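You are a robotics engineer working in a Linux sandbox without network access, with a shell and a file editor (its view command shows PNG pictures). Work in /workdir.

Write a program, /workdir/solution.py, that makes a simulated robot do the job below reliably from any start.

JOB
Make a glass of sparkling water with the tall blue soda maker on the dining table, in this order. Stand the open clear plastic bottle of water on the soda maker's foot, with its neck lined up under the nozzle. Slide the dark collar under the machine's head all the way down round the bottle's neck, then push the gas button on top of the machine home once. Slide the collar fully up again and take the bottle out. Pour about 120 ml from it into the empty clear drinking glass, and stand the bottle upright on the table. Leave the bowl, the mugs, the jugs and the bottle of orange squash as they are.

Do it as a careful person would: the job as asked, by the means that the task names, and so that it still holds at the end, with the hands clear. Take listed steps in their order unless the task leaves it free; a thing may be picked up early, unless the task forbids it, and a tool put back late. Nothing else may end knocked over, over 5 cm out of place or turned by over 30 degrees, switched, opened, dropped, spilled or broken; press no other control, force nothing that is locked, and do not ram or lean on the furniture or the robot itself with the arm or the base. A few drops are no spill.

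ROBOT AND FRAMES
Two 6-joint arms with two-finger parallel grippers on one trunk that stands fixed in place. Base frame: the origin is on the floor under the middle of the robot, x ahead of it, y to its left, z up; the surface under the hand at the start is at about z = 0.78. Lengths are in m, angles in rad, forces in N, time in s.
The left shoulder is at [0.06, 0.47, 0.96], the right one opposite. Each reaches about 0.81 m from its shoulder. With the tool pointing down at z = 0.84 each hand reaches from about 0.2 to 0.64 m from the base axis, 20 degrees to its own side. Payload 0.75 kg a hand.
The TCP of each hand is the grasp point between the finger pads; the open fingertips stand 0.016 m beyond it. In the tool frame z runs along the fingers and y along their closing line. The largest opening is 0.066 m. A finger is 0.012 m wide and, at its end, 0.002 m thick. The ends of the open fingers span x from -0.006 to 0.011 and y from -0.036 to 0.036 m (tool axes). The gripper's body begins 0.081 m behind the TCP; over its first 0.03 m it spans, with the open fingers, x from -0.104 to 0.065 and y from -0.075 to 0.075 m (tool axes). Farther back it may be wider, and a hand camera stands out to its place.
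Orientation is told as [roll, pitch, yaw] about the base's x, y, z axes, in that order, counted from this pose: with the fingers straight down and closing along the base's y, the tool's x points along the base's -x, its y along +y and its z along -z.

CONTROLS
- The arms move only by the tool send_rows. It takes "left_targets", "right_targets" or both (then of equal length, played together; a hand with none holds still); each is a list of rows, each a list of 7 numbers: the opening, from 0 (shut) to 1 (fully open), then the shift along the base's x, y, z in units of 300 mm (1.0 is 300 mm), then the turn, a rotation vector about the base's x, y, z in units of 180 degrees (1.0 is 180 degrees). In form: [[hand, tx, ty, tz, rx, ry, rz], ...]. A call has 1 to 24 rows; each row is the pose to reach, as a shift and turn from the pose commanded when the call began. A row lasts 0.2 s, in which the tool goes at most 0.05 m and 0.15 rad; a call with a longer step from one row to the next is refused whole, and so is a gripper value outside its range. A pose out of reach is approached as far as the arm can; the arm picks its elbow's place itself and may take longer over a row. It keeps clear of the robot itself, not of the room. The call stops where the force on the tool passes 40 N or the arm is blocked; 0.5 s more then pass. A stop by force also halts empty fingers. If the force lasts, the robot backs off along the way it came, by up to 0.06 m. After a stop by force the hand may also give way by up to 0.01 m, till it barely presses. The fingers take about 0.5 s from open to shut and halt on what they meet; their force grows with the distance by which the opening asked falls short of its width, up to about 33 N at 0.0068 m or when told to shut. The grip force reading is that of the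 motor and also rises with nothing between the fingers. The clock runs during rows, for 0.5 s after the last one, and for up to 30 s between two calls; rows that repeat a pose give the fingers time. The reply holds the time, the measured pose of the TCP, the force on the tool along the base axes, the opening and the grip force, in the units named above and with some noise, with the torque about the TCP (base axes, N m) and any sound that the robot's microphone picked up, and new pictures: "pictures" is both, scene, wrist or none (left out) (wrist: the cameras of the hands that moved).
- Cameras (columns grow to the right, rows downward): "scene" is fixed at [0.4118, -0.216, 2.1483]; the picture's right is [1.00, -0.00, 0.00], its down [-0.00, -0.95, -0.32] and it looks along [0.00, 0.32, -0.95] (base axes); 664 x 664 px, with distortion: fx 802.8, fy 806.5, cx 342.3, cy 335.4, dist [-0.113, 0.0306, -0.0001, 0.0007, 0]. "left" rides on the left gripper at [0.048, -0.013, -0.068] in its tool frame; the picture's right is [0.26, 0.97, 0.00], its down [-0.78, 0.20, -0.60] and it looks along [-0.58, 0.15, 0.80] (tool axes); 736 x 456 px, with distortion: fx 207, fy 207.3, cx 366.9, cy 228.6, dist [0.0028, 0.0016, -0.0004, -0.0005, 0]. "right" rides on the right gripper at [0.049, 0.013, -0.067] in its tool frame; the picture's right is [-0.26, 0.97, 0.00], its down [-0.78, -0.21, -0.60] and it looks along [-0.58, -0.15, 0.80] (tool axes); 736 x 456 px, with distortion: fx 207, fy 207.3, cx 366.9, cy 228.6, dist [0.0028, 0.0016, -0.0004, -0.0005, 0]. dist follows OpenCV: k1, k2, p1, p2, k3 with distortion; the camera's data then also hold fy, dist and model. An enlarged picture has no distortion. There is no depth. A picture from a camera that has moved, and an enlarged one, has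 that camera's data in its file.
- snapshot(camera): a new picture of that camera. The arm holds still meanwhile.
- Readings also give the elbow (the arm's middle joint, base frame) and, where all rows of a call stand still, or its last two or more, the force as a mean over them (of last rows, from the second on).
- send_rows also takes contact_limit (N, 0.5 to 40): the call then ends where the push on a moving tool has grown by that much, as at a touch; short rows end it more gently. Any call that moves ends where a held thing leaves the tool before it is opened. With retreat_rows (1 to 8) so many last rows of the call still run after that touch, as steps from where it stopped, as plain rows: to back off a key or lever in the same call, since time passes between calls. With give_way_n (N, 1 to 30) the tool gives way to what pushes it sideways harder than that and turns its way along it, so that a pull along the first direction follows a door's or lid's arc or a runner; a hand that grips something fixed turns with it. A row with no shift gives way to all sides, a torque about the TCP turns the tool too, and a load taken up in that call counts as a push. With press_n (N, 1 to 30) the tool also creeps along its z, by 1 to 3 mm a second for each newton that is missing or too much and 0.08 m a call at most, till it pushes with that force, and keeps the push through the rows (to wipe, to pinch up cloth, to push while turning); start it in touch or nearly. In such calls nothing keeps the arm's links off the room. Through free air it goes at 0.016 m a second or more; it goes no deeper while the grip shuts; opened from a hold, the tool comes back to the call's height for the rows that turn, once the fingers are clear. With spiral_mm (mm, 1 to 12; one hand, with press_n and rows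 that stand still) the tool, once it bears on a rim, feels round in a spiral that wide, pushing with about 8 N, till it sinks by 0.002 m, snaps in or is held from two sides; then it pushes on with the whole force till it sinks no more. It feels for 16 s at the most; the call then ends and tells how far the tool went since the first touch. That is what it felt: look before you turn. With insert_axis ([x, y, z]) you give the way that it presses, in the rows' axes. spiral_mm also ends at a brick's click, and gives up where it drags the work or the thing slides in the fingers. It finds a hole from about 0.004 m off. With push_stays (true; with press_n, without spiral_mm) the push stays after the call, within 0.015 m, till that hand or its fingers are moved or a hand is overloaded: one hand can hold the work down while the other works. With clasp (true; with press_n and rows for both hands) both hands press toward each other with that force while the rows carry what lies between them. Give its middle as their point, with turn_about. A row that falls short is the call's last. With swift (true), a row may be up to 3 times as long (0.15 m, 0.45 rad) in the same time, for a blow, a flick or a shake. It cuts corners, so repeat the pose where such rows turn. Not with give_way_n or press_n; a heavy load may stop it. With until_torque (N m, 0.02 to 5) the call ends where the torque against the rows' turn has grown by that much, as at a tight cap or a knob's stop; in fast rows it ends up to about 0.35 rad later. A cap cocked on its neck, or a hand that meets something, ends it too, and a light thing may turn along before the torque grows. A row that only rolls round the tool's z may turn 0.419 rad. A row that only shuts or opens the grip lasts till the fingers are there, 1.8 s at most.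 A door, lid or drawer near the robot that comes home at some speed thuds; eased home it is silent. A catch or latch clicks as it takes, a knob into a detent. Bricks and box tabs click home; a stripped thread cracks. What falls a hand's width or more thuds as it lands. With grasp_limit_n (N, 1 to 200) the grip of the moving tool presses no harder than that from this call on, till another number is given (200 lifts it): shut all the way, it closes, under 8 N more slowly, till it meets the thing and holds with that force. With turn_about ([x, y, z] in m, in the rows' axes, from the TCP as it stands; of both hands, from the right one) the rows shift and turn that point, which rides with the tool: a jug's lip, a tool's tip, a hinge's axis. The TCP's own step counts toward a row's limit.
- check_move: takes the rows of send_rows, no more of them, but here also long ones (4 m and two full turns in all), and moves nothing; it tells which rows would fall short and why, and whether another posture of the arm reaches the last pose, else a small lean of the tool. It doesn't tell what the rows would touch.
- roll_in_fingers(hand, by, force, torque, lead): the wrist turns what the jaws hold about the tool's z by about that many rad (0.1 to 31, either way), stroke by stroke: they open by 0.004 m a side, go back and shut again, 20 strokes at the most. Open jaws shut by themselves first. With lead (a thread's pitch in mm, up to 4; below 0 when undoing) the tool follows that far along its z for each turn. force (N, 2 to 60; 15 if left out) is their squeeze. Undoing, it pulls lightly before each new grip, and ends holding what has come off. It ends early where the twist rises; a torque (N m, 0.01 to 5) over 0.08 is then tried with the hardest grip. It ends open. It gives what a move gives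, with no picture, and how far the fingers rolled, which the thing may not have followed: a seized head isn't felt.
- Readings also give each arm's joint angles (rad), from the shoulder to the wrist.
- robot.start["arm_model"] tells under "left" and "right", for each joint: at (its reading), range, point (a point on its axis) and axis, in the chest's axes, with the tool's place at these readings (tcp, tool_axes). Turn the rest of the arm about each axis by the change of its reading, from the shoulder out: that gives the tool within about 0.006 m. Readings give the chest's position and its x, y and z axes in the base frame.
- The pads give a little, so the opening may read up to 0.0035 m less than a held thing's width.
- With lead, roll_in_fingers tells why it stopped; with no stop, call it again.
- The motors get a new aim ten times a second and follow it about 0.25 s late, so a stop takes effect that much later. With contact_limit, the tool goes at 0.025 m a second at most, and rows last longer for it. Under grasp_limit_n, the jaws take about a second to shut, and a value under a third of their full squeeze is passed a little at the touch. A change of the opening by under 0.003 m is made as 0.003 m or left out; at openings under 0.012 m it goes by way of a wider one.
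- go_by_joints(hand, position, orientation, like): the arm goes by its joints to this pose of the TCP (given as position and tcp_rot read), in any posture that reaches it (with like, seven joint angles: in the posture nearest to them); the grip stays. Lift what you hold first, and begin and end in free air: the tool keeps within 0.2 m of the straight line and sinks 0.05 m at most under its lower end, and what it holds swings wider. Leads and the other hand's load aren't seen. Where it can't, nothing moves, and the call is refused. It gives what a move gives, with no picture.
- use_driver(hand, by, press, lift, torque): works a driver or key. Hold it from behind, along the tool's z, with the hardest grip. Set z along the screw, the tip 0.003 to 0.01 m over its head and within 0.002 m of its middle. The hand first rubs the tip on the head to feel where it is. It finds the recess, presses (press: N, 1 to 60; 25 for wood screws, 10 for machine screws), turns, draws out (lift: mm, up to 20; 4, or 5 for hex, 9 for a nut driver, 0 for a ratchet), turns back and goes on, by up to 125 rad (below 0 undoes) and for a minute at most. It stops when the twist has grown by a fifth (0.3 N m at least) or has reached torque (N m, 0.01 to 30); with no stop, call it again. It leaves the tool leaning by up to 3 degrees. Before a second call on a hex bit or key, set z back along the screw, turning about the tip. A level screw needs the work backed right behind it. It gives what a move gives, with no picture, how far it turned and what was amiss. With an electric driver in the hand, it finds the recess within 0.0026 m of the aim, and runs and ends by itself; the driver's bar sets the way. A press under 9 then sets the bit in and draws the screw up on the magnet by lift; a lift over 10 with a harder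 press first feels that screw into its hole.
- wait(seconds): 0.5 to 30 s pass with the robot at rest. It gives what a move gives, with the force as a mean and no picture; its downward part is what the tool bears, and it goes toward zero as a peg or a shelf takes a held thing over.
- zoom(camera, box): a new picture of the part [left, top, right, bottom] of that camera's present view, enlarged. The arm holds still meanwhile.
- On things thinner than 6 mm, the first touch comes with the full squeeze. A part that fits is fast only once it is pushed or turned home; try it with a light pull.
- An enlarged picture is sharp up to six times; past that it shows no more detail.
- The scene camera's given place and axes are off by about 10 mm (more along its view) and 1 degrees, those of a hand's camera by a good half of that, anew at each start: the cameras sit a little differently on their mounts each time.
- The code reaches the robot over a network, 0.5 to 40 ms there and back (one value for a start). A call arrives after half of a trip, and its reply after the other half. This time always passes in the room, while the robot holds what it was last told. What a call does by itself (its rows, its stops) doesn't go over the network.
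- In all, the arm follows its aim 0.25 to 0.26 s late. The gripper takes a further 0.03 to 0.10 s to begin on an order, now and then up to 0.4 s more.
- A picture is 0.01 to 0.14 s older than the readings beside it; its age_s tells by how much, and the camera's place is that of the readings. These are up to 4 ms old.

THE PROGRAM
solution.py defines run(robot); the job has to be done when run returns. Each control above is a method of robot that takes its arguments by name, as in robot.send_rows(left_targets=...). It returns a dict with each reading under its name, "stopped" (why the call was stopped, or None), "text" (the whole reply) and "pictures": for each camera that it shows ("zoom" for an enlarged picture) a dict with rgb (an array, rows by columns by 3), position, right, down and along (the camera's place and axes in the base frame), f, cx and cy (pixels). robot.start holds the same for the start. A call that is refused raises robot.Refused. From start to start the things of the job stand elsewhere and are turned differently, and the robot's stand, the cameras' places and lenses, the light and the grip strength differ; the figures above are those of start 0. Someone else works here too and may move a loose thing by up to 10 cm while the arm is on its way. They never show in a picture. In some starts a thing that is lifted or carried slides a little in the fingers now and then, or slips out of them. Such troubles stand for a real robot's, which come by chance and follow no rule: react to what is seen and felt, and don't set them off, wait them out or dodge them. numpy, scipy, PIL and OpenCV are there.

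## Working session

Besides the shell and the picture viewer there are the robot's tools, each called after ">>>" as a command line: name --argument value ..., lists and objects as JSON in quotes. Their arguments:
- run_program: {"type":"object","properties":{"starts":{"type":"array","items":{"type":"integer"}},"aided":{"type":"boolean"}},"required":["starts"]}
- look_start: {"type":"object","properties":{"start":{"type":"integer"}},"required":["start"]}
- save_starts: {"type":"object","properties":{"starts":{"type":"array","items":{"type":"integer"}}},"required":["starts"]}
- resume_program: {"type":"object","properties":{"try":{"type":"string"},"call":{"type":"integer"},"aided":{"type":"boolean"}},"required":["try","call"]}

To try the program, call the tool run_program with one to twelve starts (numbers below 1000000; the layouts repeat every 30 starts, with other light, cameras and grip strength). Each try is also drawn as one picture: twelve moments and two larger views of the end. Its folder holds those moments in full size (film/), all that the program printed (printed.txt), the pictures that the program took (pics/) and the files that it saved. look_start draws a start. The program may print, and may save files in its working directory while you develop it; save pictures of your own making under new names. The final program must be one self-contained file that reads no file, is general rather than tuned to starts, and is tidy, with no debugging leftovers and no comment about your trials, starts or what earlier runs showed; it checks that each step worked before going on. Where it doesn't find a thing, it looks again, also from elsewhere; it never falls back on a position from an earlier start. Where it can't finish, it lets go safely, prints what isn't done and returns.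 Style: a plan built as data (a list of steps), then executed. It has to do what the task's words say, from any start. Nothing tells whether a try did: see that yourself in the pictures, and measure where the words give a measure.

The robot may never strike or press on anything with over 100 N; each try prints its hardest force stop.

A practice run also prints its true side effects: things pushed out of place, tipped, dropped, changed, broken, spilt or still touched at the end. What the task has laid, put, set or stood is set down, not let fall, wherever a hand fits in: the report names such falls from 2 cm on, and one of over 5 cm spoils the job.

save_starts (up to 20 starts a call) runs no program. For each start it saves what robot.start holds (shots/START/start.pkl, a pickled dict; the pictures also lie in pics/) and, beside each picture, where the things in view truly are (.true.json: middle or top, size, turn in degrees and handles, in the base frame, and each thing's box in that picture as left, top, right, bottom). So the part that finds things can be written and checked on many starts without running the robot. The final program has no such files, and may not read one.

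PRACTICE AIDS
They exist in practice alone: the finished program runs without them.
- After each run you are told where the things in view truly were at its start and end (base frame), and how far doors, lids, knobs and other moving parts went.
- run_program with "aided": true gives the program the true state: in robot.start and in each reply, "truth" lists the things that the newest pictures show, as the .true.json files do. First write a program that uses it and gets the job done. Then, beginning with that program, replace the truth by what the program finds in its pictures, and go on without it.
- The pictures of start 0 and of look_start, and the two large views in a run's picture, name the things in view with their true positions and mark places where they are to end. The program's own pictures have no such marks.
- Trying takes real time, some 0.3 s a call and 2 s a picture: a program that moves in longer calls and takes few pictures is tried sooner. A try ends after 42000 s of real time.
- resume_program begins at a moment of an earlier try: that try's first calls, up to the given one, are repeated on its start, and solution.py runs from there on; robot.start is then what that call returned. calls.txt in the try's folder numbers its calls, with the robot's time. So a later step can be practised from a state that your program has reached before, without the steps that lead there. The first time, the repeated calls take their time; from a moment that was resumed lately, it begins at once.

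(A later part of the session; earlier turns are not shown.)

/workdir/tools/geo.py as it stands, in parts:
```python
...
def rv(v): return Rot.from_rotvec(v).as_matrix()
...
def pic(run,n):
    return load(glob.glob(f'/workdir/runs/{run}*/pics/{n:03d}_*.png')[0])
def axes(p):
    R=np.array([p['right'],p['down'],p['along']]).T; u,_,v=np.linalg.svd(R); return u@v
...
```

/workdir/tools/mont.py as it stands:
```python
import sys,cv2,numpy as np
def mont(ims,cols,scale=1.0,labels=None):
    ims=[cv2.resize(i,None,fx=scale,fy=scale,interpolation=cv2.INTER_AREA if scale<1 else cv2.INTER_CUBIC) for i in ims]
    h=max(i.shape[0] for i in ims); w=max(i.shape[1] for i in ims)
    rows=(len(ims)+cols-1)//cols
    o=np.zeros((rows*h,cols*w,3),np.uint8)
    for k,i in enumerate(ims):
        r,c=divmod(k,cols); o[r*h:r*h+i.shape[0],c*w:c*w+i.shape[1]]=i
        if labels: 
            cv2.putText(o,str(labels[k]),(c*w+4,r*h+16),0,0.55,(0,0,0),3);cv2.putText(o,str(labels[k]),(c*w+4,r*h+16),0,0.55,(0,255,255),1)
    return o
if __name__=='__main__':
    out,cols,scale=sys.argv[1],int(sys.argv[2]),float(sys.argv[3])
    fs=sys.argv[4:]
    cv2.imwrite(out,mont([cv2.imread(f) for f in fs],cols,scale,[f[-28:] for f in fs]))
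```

View /workdir/view/a.png

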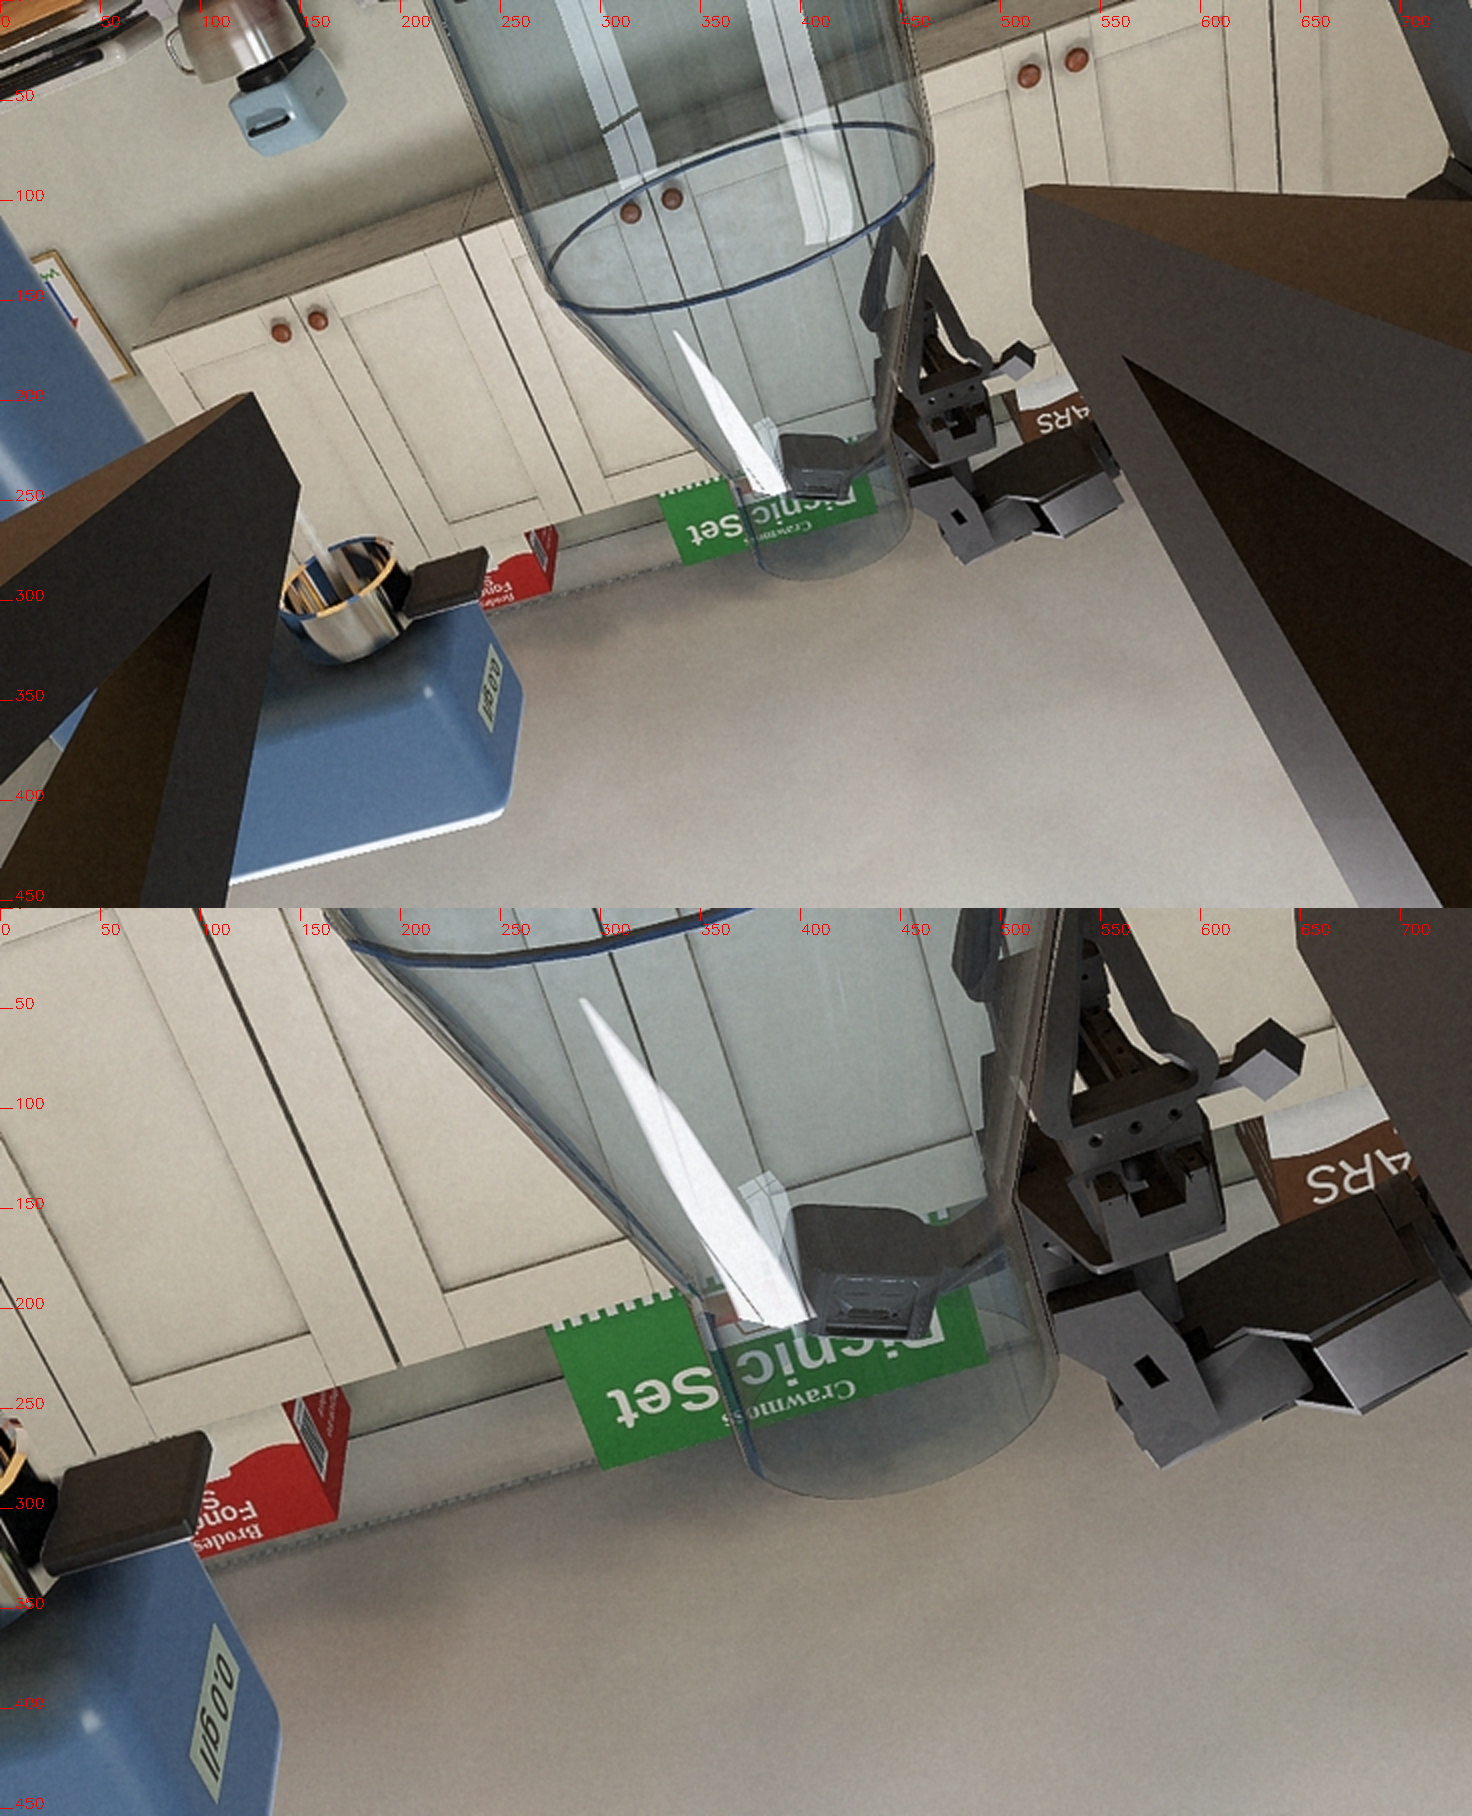

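```bash
cd /workdir; cat > tools/bfit.py <<'E'
from geo import *
p=pic('004',5); q=pic('004',6)
def rays(p,U,dy=0):
    U=(np.array(U,float)-[0,dy])/2-.25; v=np.c_[(U[:,0]-p['cx'])/p['f'],(U[:,1]-p['cy'])/p['f'],np.ones(len(U))]@axes(p).T; return v/np.linalg.norm(v,axis=1)[:,None]
ring=rays(p,[(548,272),(570,240),(620,205),(700,165),(790,135),(860,125),(905,129),(933,160),(915,195),(860,238),(790,270),(700,299),(620,312),(570,306)])
body=rays(p,[(437,0),(495,150),(545,285),(913,0),(925,90),(934,160)])
cone=rays(q,[(400,1000),(500,1100),(690,1287),(1062,910),(1020,1185)],908)
neck=rays(q,[(703,1310),(735,1430),(1023,1215),(1058,1360)],908)
top=rays(q,[(770,1483),(850,1499),(930,1487),(1010,1450),(1050,1405)],908)
def f(x):
    o=np.array([x[0],x[1],x[2]]); R=rv([x[3],x[4],0]); e=R.T@(p['position']-o); zr,zs,zn,rn,rb=x[5:]
    def onc(v,z,r): v=v@R; P=e+v*((z-e[2])/v[:,2])[:,None]; return (np.hypot(P[:,0],P[:,1])-r)*np.abs(v[:,2])*1.5
    def sil(v,fr):
        v=v@R; t=np.linspace(.1,.4,3000); P=e+v[:,None]*t[None,:,None]; return (np.hypot(P[...,0],P[...,1])-fr(P[...,2])).min(1)
    return 1000*np.r_[onc(ring,zr,.0391),sil(body,lambda z:rb),sil(cone,lambda z:rb+(rn-rb)*(z-zs)/(zn-zs)),sil(neck,lambda z:rn),onc(top,.228,rn)]
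s=least_squares(f,[.362,-.013,.78,0,0,.15,.152,.205,.019,.039],x_scale=.01); print(s.x.round(4),s.fun.round(2))
# scene zooms
for n,c in((1,(.362,-.013)),(2,(.521,.448))):
    z=pic('003',n)
    def ry(U): U=np.array(U,float); v=np.c_[(U[:,0]-z['cx'])/z['f'],(U[:,1]-z['cy'])/z['f'],np.ones(len(U))]@(rv(np.radians([-1.,.67,.2]))@axes(z)).T; return v
    e=z['position']+[-.002,-.003,-.005]
    def at(U,h): v=ry(U); return (e+v*((h-e[2])/v[:,2])[:,None])[:,:2]
    if n==1:
        for name,U,h in(('ring',[(153,283),(468,290),(305,131),(310,441)],.78+s.x[5]),('neck',[(217,227),(379,229),(298,147),(297,307)],1.008),('base',[(330,517)],.78)):
            P=at(U,h); print(name,P.round(4).tolist())
    else:
        for name,U,h in(('rim',[(872-664,247),(1110-664,249),(991-664,141),(991-664,356)],.875),('rimin',[(879-664,247),(1103-664,249)],.875),('base',[(968-664,473),(968-664,303),(879-664,400),(1056-664,410)],.78)):
            P=at(U,h); print(name,P.round(4).tolist())
E
cd tools; python3 bfit.py
```

```text
[ 0.361   0.0029  0.7832  0.023  -0.0665  0.1505  0.1524  0.2044  0.0183
  0.039 ] [ 0.1   0.15 -0.33 -0.15  0.34  0.15 -0.15 -0.51 -0.21  0.24 -0.12 -0.08
  0.21  0.1  -0.58 -0.16  0.66  1.05 -0.01 -0.96  0.3   0.16 -0.36 -0.6
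  0.5  -0.62  0.44  0.18 -0.08  0.14 -0.24 -0.07  0.27 -0.  ]
ring [[0.3241, -0.0117], [0.4038, -0.0137], [0.3622, 0.0272], [0.3641, -0.0516]]
neck [[0.3445, -0.0116], [0.383, -0.0122], [0.3636, 0.0076], [0.3637, -0.0308]]
base [[0.3642, -0.052]]
rim [[0.4877, 0.4497], [0.5575, 0.4486], [0.5236, 0.4843], [0.5216, 0.4141]]
rimin [[0.4898, 0.4497], [0.5554, 0.4486]]
base [[0.5218, 0.4215], [0.5233, 0.48], [0.4947, 0.4466], [0.5498, 0.4428]]
```

```bash
cd /workdir; ls; ls parts tools runs; cat parts/dev0.py; cat tools/geo.py
```

```text
parts
pics
runs
shots
solution.py
start0
tools
view
parts:
dev0.py

runs:
003_start0
004_start0
005_start10
005_start6
005_start9
006_start1
006_start2
006_start3
006_start4
006_start5
006_start6
006_start7
006_start8
007_start6

tools:
bfit.py
ffit.py
g.pkl
g2.pkl
geo.py
kin.py
mfit.py
mfit2.log
mfit2.py
mont.py
summ.py
up.py
import numpy as np, pickle, cv2
from scipy.spatial.transform import Rotation as Rot
R0=np.diag([-1.,1.,-1.])
d=np.radians
def rpy2R(a): return Rot.from_euler('xyz',a).as_matrix()@R0
def R2rpy(R): return Rot.from_matrix(R@R0).as_euler('xyz')
def rv(v): return Rot.from_rotvec(v).as_matrix()
def tool(yaw,down=0.,roll=0.):
    return rv([0,0,yaw])@rv([0,down-np.pi/2,0])@R0@rv([0,0,roll])
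class Kin:
    def __init__(s,m,chest=(0,0,0.96)):
        s.at=np.array(m['at']); s.pt=np.array(m['point'])+chest; s.ax=np.array(m['axis']); s.rng=np.array(m['range'])
        s.tcp=np.array(m['tcp'])+chest; s.R=np.array(m['tool_axes']).T
        u,_,v=np.linalg.svd(s.R); s.R=u@v
    def fk(s,q,full=False):
        R=np.eye(3); t=np.zeros(3); P=[];A=[]
        for i in range(7):
            P.append(R@s.pt[i]+t); A.append(R@s.ax[i])
            if i==2: continue
            a=s.ax[i]/np.linalg.norm(s.ax[i]); Ri=rv(a*(q[i]-s.at[i]))
            t=R@(s.pt[i]-Ri@s.pt[i])+t; R=R@Ri
        if full: return R@s.tcp+t,R@s.R,np.array(P),np.array(A)
        return R@s.tcp+t,R@s.R
    def jac(s,q):
        p,R,P,A=s.fk(q,True)
        return np.vstack([np.cross(A,p-P).T,A.T])
    def ik(s,p,R,q0):
        q=np.array(q0,float)
        for it in range(200):
            pp,RR=s.fk(q); e=np.r_[p-pp,Rot.from_matrix(R@RR.T).as_rotvec()*0.3]
            if np.linalg.norm(e)<1e-5: break
            J=s.jac(q); J[3:]*=0.3
            dq=J.T@np.linalg.solve(J@J.T+1e-4*np.eye(6),e)
            n=np.abs(dq).max()
            if n>0.3: dq*=0.3/n
            q=np.clip(q+dq,s.rng[:,0],s.rng[:,1])
        return q,np.linalg.norm(e)
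CAM={'left':np.array([0.048,-0.013,-0.068]),'right':np.array([0.049,0.013,-0.067])}
class Arm:
    def __init__(s,robot,side):
        s.r=robot; s.side=side; s.p=np.array(robot.start[side+'_position']); s.R=rpy2R(robot.start[side+'_tcp_rot']); s.g=1.
        s.last=robot.start
        if 'arm_model' in robot.start: s.kin=Kin(robot.start['arm_model'][side])
    def show(s,r,tag=''):
        s.last=r; k=s.side
        R=rpy2R(r[k+'_tcp_rot'])
        extra=[l for l in r['text'].split('\n') if not l.startswith(('left_','right_','chest','clock','left joints','right joints'))]
        print(tag,k,'t',r['clock'],'pos',r[k+'_position'],'err',np.round((r[k+'_position']-s.p)*1000,1),'rerr',np.round(np.degrees(Rot.from_matrix(R@s.R.T).as_rotvec()),2),
          'F',r.get(k+'_mean force',r[k+'_ft_force']),'T',r[k+'_ft_torque'],'op',r[k+'_opening'],r[k+'_grasp_force'],'q',r[k+'_joint angles'],r['stopped'],extra)
    def go(s,p,R=None,v=0.03,w=0.12,hold=2,g=None,**kw):
        if R is None: R=s.R
        if g is not None: s.g=g
        wm=w
        p=np.array(p,float); w=Rot.from_matrix(R@s.R.T).as_rotvec(); dd=p-s.p
        n=int(max(np.linalg.norm(dd)/v,np.linalg.norm(w)/wm))+1
        while n>0:
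            k=min(n,24-hold)
            rows=[[s.g,*(dd*(i+1)/n/0.3),*(w*(i+1)/n/np.pi)] for i in range(k)]
            if k==n: rows+=[rows[-1]]*hold
            r=s.r.send_rows(**{s.side+'_targets':rows},**kw)
            s.p=s.p+dd*k/n; s.R=rv(w*k/n)@s.R; dd=p-s.p; w=Rot.from_matrix(R@s.R.T).as_rotvec(); n-=k
            if r['stopped']:
                s.show(r,'STOP'); s.p=np.array(r[s.side+'_position']); s.R=rpy2R(r[s.side+'_tcp_rot']); return r
        s.show(r)
        return r
    def jump(s,p,R,like):
        r=s.r.go_by_joints(hand=s.side,position=list(map(float,p)),orientation=list(map(float,R2rpy(R))),like=list(map(float,like)))
        s.p=np.array(p,float); s.R=R; s.show(r,'jump'); return r
    def level(s,p,yaw,down=0.):
        R=tool(yaw,down); sg=-1 if s.side=='left' else 1
        q,e=s.kin.ik(np.array(p),R,[sg*yaw,0,0,2.2,0,-0.7,0]); print('ik',q.round(2),e)
        return s.jump(p,R,q)
def proj(pic,P):
    q=(np.array(P)-pic['position']); z=q@pic['along']
    return np.stack([pic['cx']+pic['f']*(q@pic['right'])/z,pic['cy']+pic.get('fy',pic['f'])*(q@pic['down'])/z],-1)
def zoom_at(robot,name,pic,P,k):
    u,v=proj(pic,P); H,W=pic['rgb'].shape[:2]; w=W/k/2; h=H/k/2
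    u=np.clip(u,w,W-w); v=np.clip(v,h,H-h)
    return robot.zoom(camera=name,box=[float(u-w),float(v-h),float(u+w),float(v+h)])
def truth(r,name):
    for t in r['truth']:
        if t['name']==name: return t
def joint_move(A,q1,step=0.07):
    q0,_=A.kin.ik(A.p,A.R,A.last[A.side+'_joint angles']); q1=np.array(q1,float)
    n=int(np.abs(q1-q0).max()/step)+1; k=0
    while k<n:
        rows=[]
        for i in range(k+1,min(n,k+24)+1):
            p,R=A.kin.fk(q0+(q1-q0)*i/n); rows.append([A.g,*((p-A.p)/.3),*(Rot.from_matrix(R@A.R.T).as_rotvec()/np.pi)])
        r=A.r.send_rows(**{A.side+'_targets':rows}); A.p,A.R=p,R; k=i; A.show(r,'jm')
    return r
import numpy as np, cv2, json, glob, sys
from scipy.spatial.transform import Rotation as Rot
from scipy.optimize import least_squares
from scipy.ndimage import map_coordinates, gaussian_filter
sys.path.insert(0,'/workdir/tools')
from mont import mont
def rv(v): return Rot.from_rotvec(v).as_matrix()
def load(f):
    p=json.load(open(f[:-4]+'.json'))
    for k in('position','right','down','along'): p[k]=np.array(p[k])
    p['bgr']=cv2.imread(f); p['rgb']=p['bgr'][:,:,::-1]; p['name']=f; return p
def pic(run,n):
    return load(glob.glob(f'/workdir/runs/{run}*/pics/{n:03d}_*.png')[0])
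def axes(p):
    R=np.array([p['right'],p['down'],p['along']]).T; u,_,v=np.linalg.svd(R); return u@v
def project(p,R,t,P):
    q=(P-t)@R; x=q[...,0]/q[...,2]; y=q[...,1]/q[...,2]
    if 'dist' in p:
        k1,k2,p1,p2,k3=p['dist']; r=x*x+y*y; s=1+k1*r+k2*r*r
        x,y=x*s+2*p1*x*y+p2*(r+2*x*x), y*s+p1*(r+2*y*y)+2*p2*x*y
    return np.stack([p['cx']+p['f']*x,p['cy']+p.get('fy',p['f'])*y],-1)
def rbox(lo,hi,r,eye,n=12):
    "outline points and normals of a rounded box; always 12*2*n points, with a validity mask"
    lo=np.array(lo)+r; hi=np.array(hi)-r; P=[];N=[];ok=[]
    for a in range(3):
        b,c=(a+1)%3,(a+2)%3
        for sb in(-1,1):
            for sc in(-1,1):
                C=np.zeros((n,3)); C[:,a]=lo[a]+(hi[a]-lo[a])*(np.arange(n)+.5)/n; C[:,b]=hi[b] if sb>0 else lo[b]; C[:,c]=hi[c] if sc>0 else lo[c]
                e=eye-C[0]; D=np.hypot(e[b],e[c]); th=np.arctan2(e[c],e[b]); al=np.arccos(min(1,r/D))
                for s in(-1,1):
                    nn=np.zeros(3); nn[b]=np.cos(th+s*al); nn[c]=np.sin(th+s*al)
                    P.append(C+r*nn); N.append(np.tile(nn,(n,1))); ok.append(np.full(n,nn[b]*sb>=0 and nn[c]*sc>=0))
    return np.vstack(P),np.vstack(N),np.concatenate(ok)
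def sdbox(P,lo,hi,r):
    c=(np.array(lo)+hi)/2; h=(np.array(hi)-lo)/2-r; q=np.abs(P-c)-h
    return np.linalg.norm(np.maximum(q,0),axis=-1)+np.minimum(q.max(-1),0)-r
def cyl(c,r,z0,z1,eye,n=10):
    e=eye-np.r_[c,0]; D=np.hypot(e[0],e[1]); th=np.arctan2(e[1],e[0]); al=np.arccos(min(1,r/D)); P=[];N=[]
    for s in(-1,1):
        nn=np.array([np.cos(th+s*al),np.sin(th+s*al),0]); C=np.c_[np.tile(c,(n,1)),z0+(z1-z0)*(np.arange(n)+.5)/n]
        P.append(C+r*nn); N.append(np.tile(nn,(n,1)))
    return np.vstack(P),np.vstack(N),np.ones(2*n,bool)
def circ(c,r,z,n=36):
    a=np.arange(n)*2*np.pi/n; N=np.c_[np.cos(a),np.sin(a),0*a]
    return np.r_[c,z]+r*N,N,np.ones(n,bool)
```

```bash
cd /workdir; cat tools/mfit2.py; echo -------; cat tools/ffit.py; echo ------; cat tools/up.py; echo -----; cat solution.py | tail -80
```

```text
from mfit import *
import pickle
def chan(p):
    im=cv2.GaussianBlur(p['rgb'].astype(np.float32),(0,0),0.7)
    p['im']=im; p['blue']=(im[...,2]-im[...,0])/(im[...,2]+im[...,0]+20)
def samp(im,U):
    sh=U.shape[:-1]; U=U.reshape(-1,1,2).astype(np.float32) if U.ndim==2 else U.astype(np.float32)
    o=cv2.remap(im,U,None,cv2.INTER_LINEAR,borderMode=cv2.BORDER_REPLICATE); return o.reshape(sh+im.shape[2:])
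def pose(p,x): return rv(x[3:])@axes(p),p['position']+x[:3]
def visible(p,x,g):
    R,t=pose(p,x); P,N,ok,lab=model(g,t-O); ok=ok&~hidden(g,t-O,P,lab)&(((P+O-t)@R)[:,2]>.03)
    u=project(p,R,t,P+O); n=project(p,R,t,P+O+N*1e-4)-u; n/=np.linalg.norm(n,axis=1)[:,None]+1e-12
    # true picture normal: perpendicular to the contour's run
    tg=np.roll(u,-1,0)-u; tb=u-np.roll(u,1,0); tg=np.where((np.linalg.norm(tg,axis=1)<np.linalg.norm(tb,axis=1))[:,None],tg,tb)
    m=np.c_[tg[:,1],-tg[:,0]]; m/=np.linalg.norm(m,axis=1)[:,None]+1e-12; m*=np.sign((m*n).sum(1))[:,None]; m[lab=='noztip']=n[lab=='noztip']
    H,W=p['blue'].shape; ok&=(u[:,0]>3)&(u[:,0]<W-4)&(u[:,1]>3)&(u[:,1]<H-4)
    return u,m,ok,lab
def coarse(p,g,rng=70):
    u,n,ok,lab=visible(p,np.zeros(6),g); ok&=np.isin(lab,['foot','col','head']); u=u[ok]; n=n[ok]
    b=np.clip(gaussian_filter(p['blue'],2),0,.2); s=np.arange(-rng,rng+1,2); S=np.stack(np.meshgrid(s,s),-1).reshape(-1,1,2)
    sc=(samp(b,u-4*n+S)-samp(b,u+4*n+S)).mean(1); k=S[sc.argmax(),0]
    R=axes(p); x=np.zeros(6); x[3:]=R@np.array([k[1],-k[0],0])/p['f']; return x
def match(p,x,g,w):
    u,n,ok,lab=visible(p,x,g); s=np.arange(-w-2,w+2.01,.5); U=u[:,None]+n[:,None]*s[None,:,None]
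    b=np.clip(samp(p['blue'],U),-.05,.2); c=samp(p['im'],U)
    db=(b[:,:-8]-b[:,8:]); dc=np.linalg.norm(c[:,2:-6+0][:,1:-0 or None][:,:len(s)-8]-c[:,5:][:,:len(s)-8],axis=2) if 0 else np.linalg.norm(c[:,3:len(s)-5]-c[:,5:len(s)-3],axis=2)
    s=s[4:-4]; body=np.isin(lab,['foot','col','head'])[:,None]; inv=np.isin(lab,['disp','button'])[:,None]
    sc=np.where(body,dc*np.clip(db/.08,0,1),np.where(inv,dc*np.clip(-db/.08,0,1),dc))*np.exp(-.5*(s/w)**2)
    k=sc.argmax(1); i=np.arange(len(k)); ok&=(sc[i,k]>8)&(k>0)&(k<len(s)-1); k=np.clip(k,1,len(s)-2)
    a,b_,c_=sc[i,k-1],sc[i,k],sc[i,k+1]; off=s[k]+.25*(a-c_)/(a-2*b_+c_-1e-9)
    if w>5: ok&=body[:,0]|inv[:,0]
    return np.where(ok)[0],(u+n*off[:,None])[ok],n[ok]
def res(p,x,g,m):
    R,t=pose(p,x); P=model(g,t-O)[0][m[0]]; return ((project(p,R,t,P+O)-m[1])*m[2]).sum(1)
def fit(p,g,x=None,ws=(14,10,7,5,3)):
    if x is None: x=coarse(p,g)
    for w in ws:
        m=match(p,x,g,w); sg=w/4
        f=lambda x: np.r_[np.arcsinh(res(p,x,g,m)/sg),x[:3]/.01,x[3:]/.04]
        x=least_squares(f,x,loss='soft_l1',x_scale=.01,max_nfev=8).x
    return x,m
if __name__=='__main__':
    pics=[pic('003',n) for n in(3,8,12,15)]+[pic('004',n) for n in(10,11,16,17)]
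    for s in(6,9,10):
        fs=sorted(glob.glob(f'/workdir/runs/005_start{s}/pics/*.png'))[3:]
        pics+=[load(f) for f in fs[:7]+fs[-8:]]
    for s in(1,2,3,8,15,16,21,24,32,34):
        p=load(f'/workdir/shots/{s}/pics/000_scene.png'); p['bgr']=pickle.load(open(f'/workdir/shots/{s}/start.pkl','rb'))['pictures']['scene']['rgb'][:,:,::-1].copy(); p['rgb']=p['bgr'][:,:,::-1]
        T={t['name']:t for t in json.load(open(f'/workdir/shots/{s}/pics/000_scene.true.json'))['things']}; p['position']=p['position']-[0,T["soda maker's seat"]['top'][1]-.2,0]; pics.append(p)
    for p in pics: chan(p)
    g={k:float(v) for k,v in pickle.load(open('g.pkl','rb')).items()}; g.update(fx0=-.08,fx1=.15,fy=.065,fr=.004,tx0=-.064,tx1=-.028,ty=.016,kz=.33,nz=.258,kr=.028,hr=.014)
    X=[fit(p,g)[0] for p in pics]
    free=[k for k in g if k not in('hz1','cz0','cz1','bz','fz','tr','fr','fx0','fx1','fy')]
    for it,w in enumerate((5,5,4,4,3,3,2.5)):
        M=[match(p,x,g,w) for p,x in zip(pics,X)]
        A=np.zeros((len(free),)*2); b=np.zeros(len(free)); keep=[]; tot=[]
        for p,x,m in zip(pics,X,M):
            r=res(p,x,g,m); W=1/(1+(r/(w/4))**2); tot+=list(r)
            Jx=np.array([(res(p,x+np.eye(6)[i]*1e-5,g,m)-r)/1e-5 for i in range(6)]).T
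            Jg=np.array([(res(p,x,{**g,k:g[k]+1e-5},m)-r)/1e-5 for k in free]).T
            Pm=np.diag([1/.01**2]*3+[1/.04**2]*3)
            Hxx=np.linalg.inv(Jx.T@(Jx*W[:,None])+Pm); Hxg=Jx.T@(Jg*W[:,None]); bx=-Jx.T@(W*r)-Pm@x
            A+=Jg.T@(Jg*W[:,None])-Hxg.T@Hxx@Hxg; b+=-Jg.T@(W*r)-Hxg.T@Hxx@bx; keep.append((Hxx,Hxg,bx))
        dg=np.linalg.solve(A+np.eye(len(free))/.003**2,b)
        for k,v in zip(free,dg): g[k]+=v
        X=[x+H@(bx-Hg@dg) for x,(H,Hg,bx) in zip(X,keep)]
        if it in(2,): X=[fit(p,g)[0] for p in pics]
        print(w,len(tot),np.median(np.abs(tot)))
    print({k:round(float(v),4) for k,v in g.items()})
    pickle.dump(g,open('/workdir/tools/g2.pkl','wb'))
    for p,x,m in zip(pics,X,M): print(p['name'][-32:],(x[:3]*1000).round(1),np.degrees(x[3:]).round(2),len(m[0]),np.median(np.abs(res(p,x,g,m))).round(2))
    cv2.imwrite('/workdir/view/m.png',mont([draw(pics[i],*pose(pics[i],X[i]),g) for i in(0,2,5,7,10,13,16,18,19)],3,1))
-------
from geo import *
import pickle
R0=np.diag([-1.,1.,-1.])
def rpy2R(a): return Rot.from_euler('xyz',a).as_matrix()@R0
def samp(im,U):
    return cv2.remap(im,U.astype(np.float32),None,cv2.INTER_LINEAR,borderMode=cv2.BORDER_REPLICATE)
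V=[]
def add(p,r,side,key):
    R=rpy2R(r[side+'_tcp_rot']); t=np.array(r[side+'_position'])
    g=cv2.GaussianBlur(p['rgb'].astype(np.float32).mean(2),(0,0),.7)
    V.append(dict(p=p,g=g,R=R.T@axes(p),t=R.T@(p['position']-t),op=r[side+'_opening'],key=key,side=side))
for s in range(40):
    r=pickle.load(open(f'/workdir/shots/{s}/start.pkl','rb'))
    for side in('left','right'): add(r['pictures'][side],r,side,(s,side))
L=[l for l in pickle.load(open('/workdir/runs/007_start6/log.pkl','rb'))['log'] if l['tag']=='open']
for side in('left','right'):
    for f,l in zip(sorted(glob.glob(f'/workdir/runs/007_start6/pics/*{side}.png'))[1:],L): add(load(f),l['r'],side,(6,side))
for side in('left','right'):
    vs=[v for v in V if v['side']==side][:40]; t=np.mean([v['t'] for v in vs],0); R=Rot.from_matrix([v['R'] for v in vs]).mean().as_matrix()
    print(side,t.round(5),np.std([v['t'] for v in vs],0).round(5),R.T.round(4))
    for v in V:
        if v['side']==side: v['t']=t; v['R']=R
print([v['op'] for v in V[80:]])
# A: upper tip, B: lower tip, C: back along the upper edge, E, D: lower outer edge
F=np.array([0,0,.016, .0073,0,.016, -.014,0.001, .0095,.002,.0155,.0137])
def lines(F,op):
    o=[]
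    for s in(-1,1):
        f=lambda x,y,z: np.array([x,s*(op/2+y),z])
        A,B,C,E,D=f(*F[0:3]),f(*F[3:6]),f(F[6],F[7],-.035),f(F[8],F[9],.015),f(F[10],F[11],-.012)
        o+=[(A,C,[0,-s,0],12),(A,B,[0,-s,0],4),(E,D,[1,0,0],10)]
    P=np.vstack([a+(b-a)*((np.arange(n)+1)/(n+1))[:,None] for a,b,_,n in o]); T=np.vstack([np.tile(b-a,(n,1)) for a,b,_,n in o]); N=np.vstack([np.tile(k,(n,1)) for a,b,k,n in o])
    return P,T,N
def pr(v,x,P): return project(v['p'],rv(x[3:])@v['R'],v['t']+x[:3],P)
def match(v,x,F,w):
    P,T,N=lines(F,v['op']); u=pr(v,x,P); t=pr(v,x,P+T*1e-3)-u; n=np.c_[t[:,1],-t[:,0]]; n/=np.linalg.norm(n,axis=1)[:,None]; n*=np.sign(((pr(v,x,P+N*1e-4)-u)*n).sum(1))[:,None]
    s=np.arange(-w-1,w+1.01,.5); g=samp(v['g'],u[:,None]+n[:,None]*s[None,:,None]); sc=(g[:,4:]-g[:,:-4])*np.clip((170-g[:,:-4])/30,0,1); s=s[2:-2]
    k=sc.argmax(1); i=np.arange(len(k)); ok=(sc[i,k]>15)&(k>0)&(k<len(s)-1); k=np.clip(k,1,len(s)-2); a,b,c=sc[i,k-1],sc[i,k],sc[i,k+1]
    if v['op']<.04: ok&=(np.sign(P[:,1])!=np.sign(v['t'][1]))|(N[:,0]==1)
    return np.where(ok)[0],(u+n*(s[k]+.25*(a-c)/(a-2*b+c-1e-9))[:,None])[ok],n[ok]
def res(v,x,F,m): return ((pr(v,x,lines(F,v['op'])[0][m[0]])-m[1])*m[2]).sum(1)
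keys=sorted({v['key'] for v in V}); X={k:np.zeros(6) for k in keys}
Pm=np.diag([1/.003**2]*3+[1/.006**2]*3)
for w in(30,25,20,15,10,8,8,6,6,4,4,3,3,2,2,2):
    A=np.eye(12)/.01**2; b=np.zeros(12); keep={}; tot=[]
    for k in keys:
        x=X[k]; Hxx=Pm.copy(); Hxg=np.zeros((6,12)); bx=-Pm@x
        for v in V:
            if v['key']!=k: continue
            m=match(v,x,F,w*(2 if k[0]==6 else 1)); r=res(v,x,F,m); sg=max(.4,w/4)*(1 if k[0]==6 else 2.5); W=1/(1+(r/sg)**2)/sg**2; tot+=list(r)
            Jx=np.array([(res(v,x+e*1e-6,F,m)-r)/1e-6 for e in np.eye(6)]).T; Jg=np.array([(res(v,x,F+e*1e-6,m)-r)/1e-6 for e in np.eye(12)]).T
            Hxx+=Jx.T@(Jx*W[:,None]); Hxg+=Jx.T@(Jg*W[:,None]); bx+=-Jx.T@(W*r); A+=Jg.T@(Jg*W[:,None]); b+=-Jg.T@(W*r)
        H=np.linalg.inv(Hxx); A-=Hxg.T@H@Hxg; b-=Hxg.T@H@bx; keep[k]=(H,Hxg,bx)
    dg=np.linalg.solve(A,b); F=F+dg
    for k,(H,Hg,bx) in keep.items(): X[k]=X[k]+H@(bx-Hg@dg)
    print(w,len(tot),np.median(np.abs(tot)).round(3),(F*1000).round(2))
x=np.array(list(X.values())); print('mean',(x.mean(0)*1000).round(2),'sd',(x.std(0)*1000).round(2),'max',(np.abs(x).max(0)*1000).round(1))
ims=[]
for v in V[:4]+V[80:84]+V[85:86]:
    im=v['p']['rgb'][:,:,::-1].copy()
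    for u in pr(v,X[v['key']],lines(F,v['op'])[0]): cv2.circle(im,tuple((u*16).astype(int).tolist()),20,(0,0,255),-1,cv2.LINE_AA,4)
    ims.append(im[120:420,120:620])
cv2.imwrite('/workdir/view/a.png',mont(ims,3,1.2))
for i in(12,13,80,81,82,83,84,85,86,87):
    v=V[i]; m=match(v,X[v['key']],F,10); r=np.full(52,np.nan); r[m[0]]=res(v,X[v['key']],F,m); print(i,v['key'],v['op'],' '.join('%4.1f'%a for a in r[[0,4,8,11,13,17,24,26,30,34,37,39,43,50]]))
print(X[(6,'left')]*1000,X[(6,'right')]*1000)
v=V[82]; im=cv2.resize(v['p']['rgb'][:,:,::-1],None,fx=4,fy=4,interpolation=cv2.INTER_CUBIC)
for u in pr(v,X[v['key']],lines(F,v['op'])[0]): cv2.circle(im,tuple(((u+.5)*4).astype(int).tolist()),2,(0,0,255),-1,cv2.LINE_AA)
cv2.imwrite('/workdir/view/a.png',im[600:1500,1000:2100])
------
"montage of a run's pictures; hand camera pictures are turned upright"
import sys,json,glob,cv2,numpy as np
sys.path.insert(0,'/workdir/tools')
from mont import mont
def load(f):
    p=json.load(open(f[:-4]+'.json')); 
    for k in('position','right','down','along'): p[k]=np.array(p[k])
    p['bgr']=cv2.imread(f); p['rgb']=p['bgr'][:,:,::-1]; return p
if __name__=='__main__':
    run=glob.glob(f'/workdir/runs/{sys.argv[1]}*')[0]; cols=int(sys.argv[2]); sc=float(sys.argv[3]); ims=[];lab=[]
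    for n in sys.argv[4:]:
        for f in sorted(glob.glob(f'{run}/pics/{int(n):03d}_*.png')):
            p=load(f); im=p['bgr']
            if p['position'][2]<1.8 and p['down'][2]>0.3: im=im[::-1,::-1]
            ims.append(im); lab.append(f.split('/')[-1])
    cv2.imwrite('/workdir/view/a.png',mont(ims,cols,sc,lab))
-----
            if np.linalg.norm(e)<1e-5: break
            J=s.jac(q); J[3:]*=0.3
            dq=J.T@np.linalg.solve(J@J.T+1e-4*np.eye(6),e)
            n=np.abs(dq).max()
            if n>0.3: dq*=0.3/n
            q=np.clip(q+dq,s.rng[:,0],s.rng[:,1])
        return q,np.linalg.norm(e)
CAM={'left':np.array([0.048,-0.013,-0.068]),'right':np.array([0.049,0.013,-0.067])}
class Arm:
    def __init__(s,robot,side):
        s.r=robot; s.side=side; s.p=np.array(robot.start[side+'_position']); s.R=rpy2R(robot.start[side+'_tcp_rot']); s.g=1.
        s.last=robot.start
        if 'arm_model' in robot.start: s.kin=Kin(robot.start['arm_model'][side])
    def show(s,r,tag=''):
        s.last=r; k=s.side
        R=rpy2R(r[k+'_tcp_rot'])
        extra=[l for l in r['text'].split('\n') if not l.startswith(('left_','right_','chest','clock','left joints','right joints'))]
        print(tag,k,'t',r['clock'],'pos',r[k+'_position'],'err',np.round((r[k+'_position']-s.p)*1000,1),'rerr',np.round(np.degrees(Rot.from_matrix(R@s.R.T).as_rotvec()),2),
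          'F',r.get(k+'_mean force',r[k+'_ft_force']),'T',r[k+'_ft_torque'],'op',r[k+'_opening'],r[k+'_grasp_force'],'q',r[k+'_joint angles'],r['stopped'],extra)
    def go(s,p,R=None,v=0.03,w=0.12,hold=2,g=None,**kw):
        if R is None: R=s.R
        if g is not None: s.g=g
        wm=w
        p=np.array(p,float); w=Rot.from_matrix(R@s.R.T).as_rotvec(); dd=p-s.p
        n=int(max(np.linalg.norm(dd)/v,np.linalg.norm(w)/wm))+1
        while n>0:
            k=min(n,24-hold)
            rows=[[s.g,*(dd*(i+1)/n/0.3),*(w*(i+1)/n/np.pi)] for i in range(k)]
            if k==n: rows+=[rows[-1]]*hold
            r=s.r.send_rows(**{s.side+'_targets':rows},**kw)
            s.p=s.p+dd*k/n; s.R=rv(w*k/n)@s.R; dd=p-s.p; w=Rot.from_matrix(R@s.R.T).as_rotvec(); n-=k
            if r['stopped']:
                s.show(r,'STOP'); s.p=np.array(r[s.side+'_position']); s.R=rpy2R(r[s.side+'_tcp_rot']); return r
        s.show(r)
        return r
    def jump(s,p,R,like):
        r=s.r.go_by_joints(hand=s.side,position=list(map(float,p)),orientation=list(map(float,R2rpy(R))),like=list(map(float,like)))
        s.p=np.array(p,float); s.R=R; s.show(r,'jump'); return r
    def level(s,p,yaw,down=0.):
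        R=tool(yaw,down); sg=-1 if s.side=='left' else 1
        q,e=s.kin.ik(np.array(p),R,[sg*yaw,0,0,2.2,0,-0.7,0]); print('ik',q.round(2),e)
        return s.jump(p,R,q)
def proj(pic,P):
    q=(np.array(P)-pic['position']); z=q@pic['along']
    return np.stack([pic['cx']+pic['f']*(q@pic['right'])/z,pic['cy']+pic.get('fy',pic['f'])*(q@pic['down'])/z],-1)
def zoom_at(robot,name,pic,P,k):
    u,v=proj(pic,P); H,W=pic['rgb'].shape[:2]; w=W/k/2; h=H/k/2
    u=np.clip(u,w,W-w); v=np.clip(v,h,H-h)
    return robot.zoom(camera=name,box=[float(u-w),float(v-h),float(u+w),float(v+h)])
def truth(r,name):
    for t in r['truth']:
        if t['name']==name: return t
def joint_move(A,q1,step=0.07):
    q0,_=A.kin.ik(A.p,A.R,A.last[A.side+'_joint angles']); q1=np.array(q1,float)
    n=int(np.abs(q1-q0).max()/step)+1; k=0
    while k<n:
        rows=[]
        for i in range(k+1,min(n,k+24)+1):
            p,R=A.kin.fk(q0+(q1-q0)*i/n); rows.append([A.g,*((p-A.p)/.3),*(Rot.from_matrix(R@A.R.T).as_rotvec()/np.pi)])
        r=A.r.send_rows(**{A.side+'_targets':rows}); A.p,A.R=p,R; k=i; A.show(r,'jm')
    return r
def run(robot):
    L=Arm(robot,'left'); Rr=Arm(robot,'right')
    log=[]
    def keep(tag,A,r):
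        log.append(dict(tag=tag,side=A.side,p=A.p.copy(),R=A.R.copy(),r={k:v for k,v in r.items() if k not in('pictures',)}))
    for A in(L,Rr): joint_move(A,[0,-.6,0,2.5,0,-.55,0],.09)
    for g in(1,.75,.5,.25):
        r=robot.send_rows(left_targets=[[g,0,0,0,0,0,0]]*3,right_targets=[[g,0,0,0,0,0,0]]*3,pictures='wrist'); keep('open',L,r)
    L.g=1
    if truth(robot.start,'soda bottle')['centre'][0]>.5:
        L.go([0.45,0.36,1.02],tool(d(-20)))
        q,e=L.kin.ik(L.p,L.R,L.last['left_joint angles'])
        for j in(0,1,3,4,5,6):
            for st in [1]*6+[-1]*12+[1]*6:
                p0,Ra=L.kin.fk(q); q[j]+=st*0.008; p1,Rb=L.kin.fk(q)
                r=L.go(L.p+p1-p0,Rb@Ra.T@L.R,hold=0); keep(('step',j,q.copy()),L,r)
            r=robot.wait(seconds=3); L.show(r,'wait')
    pickle.dump(dict(log=log,model=robot.start['arm_model']),open('log.pkl','wb'))
    print('\n'*1500)
```

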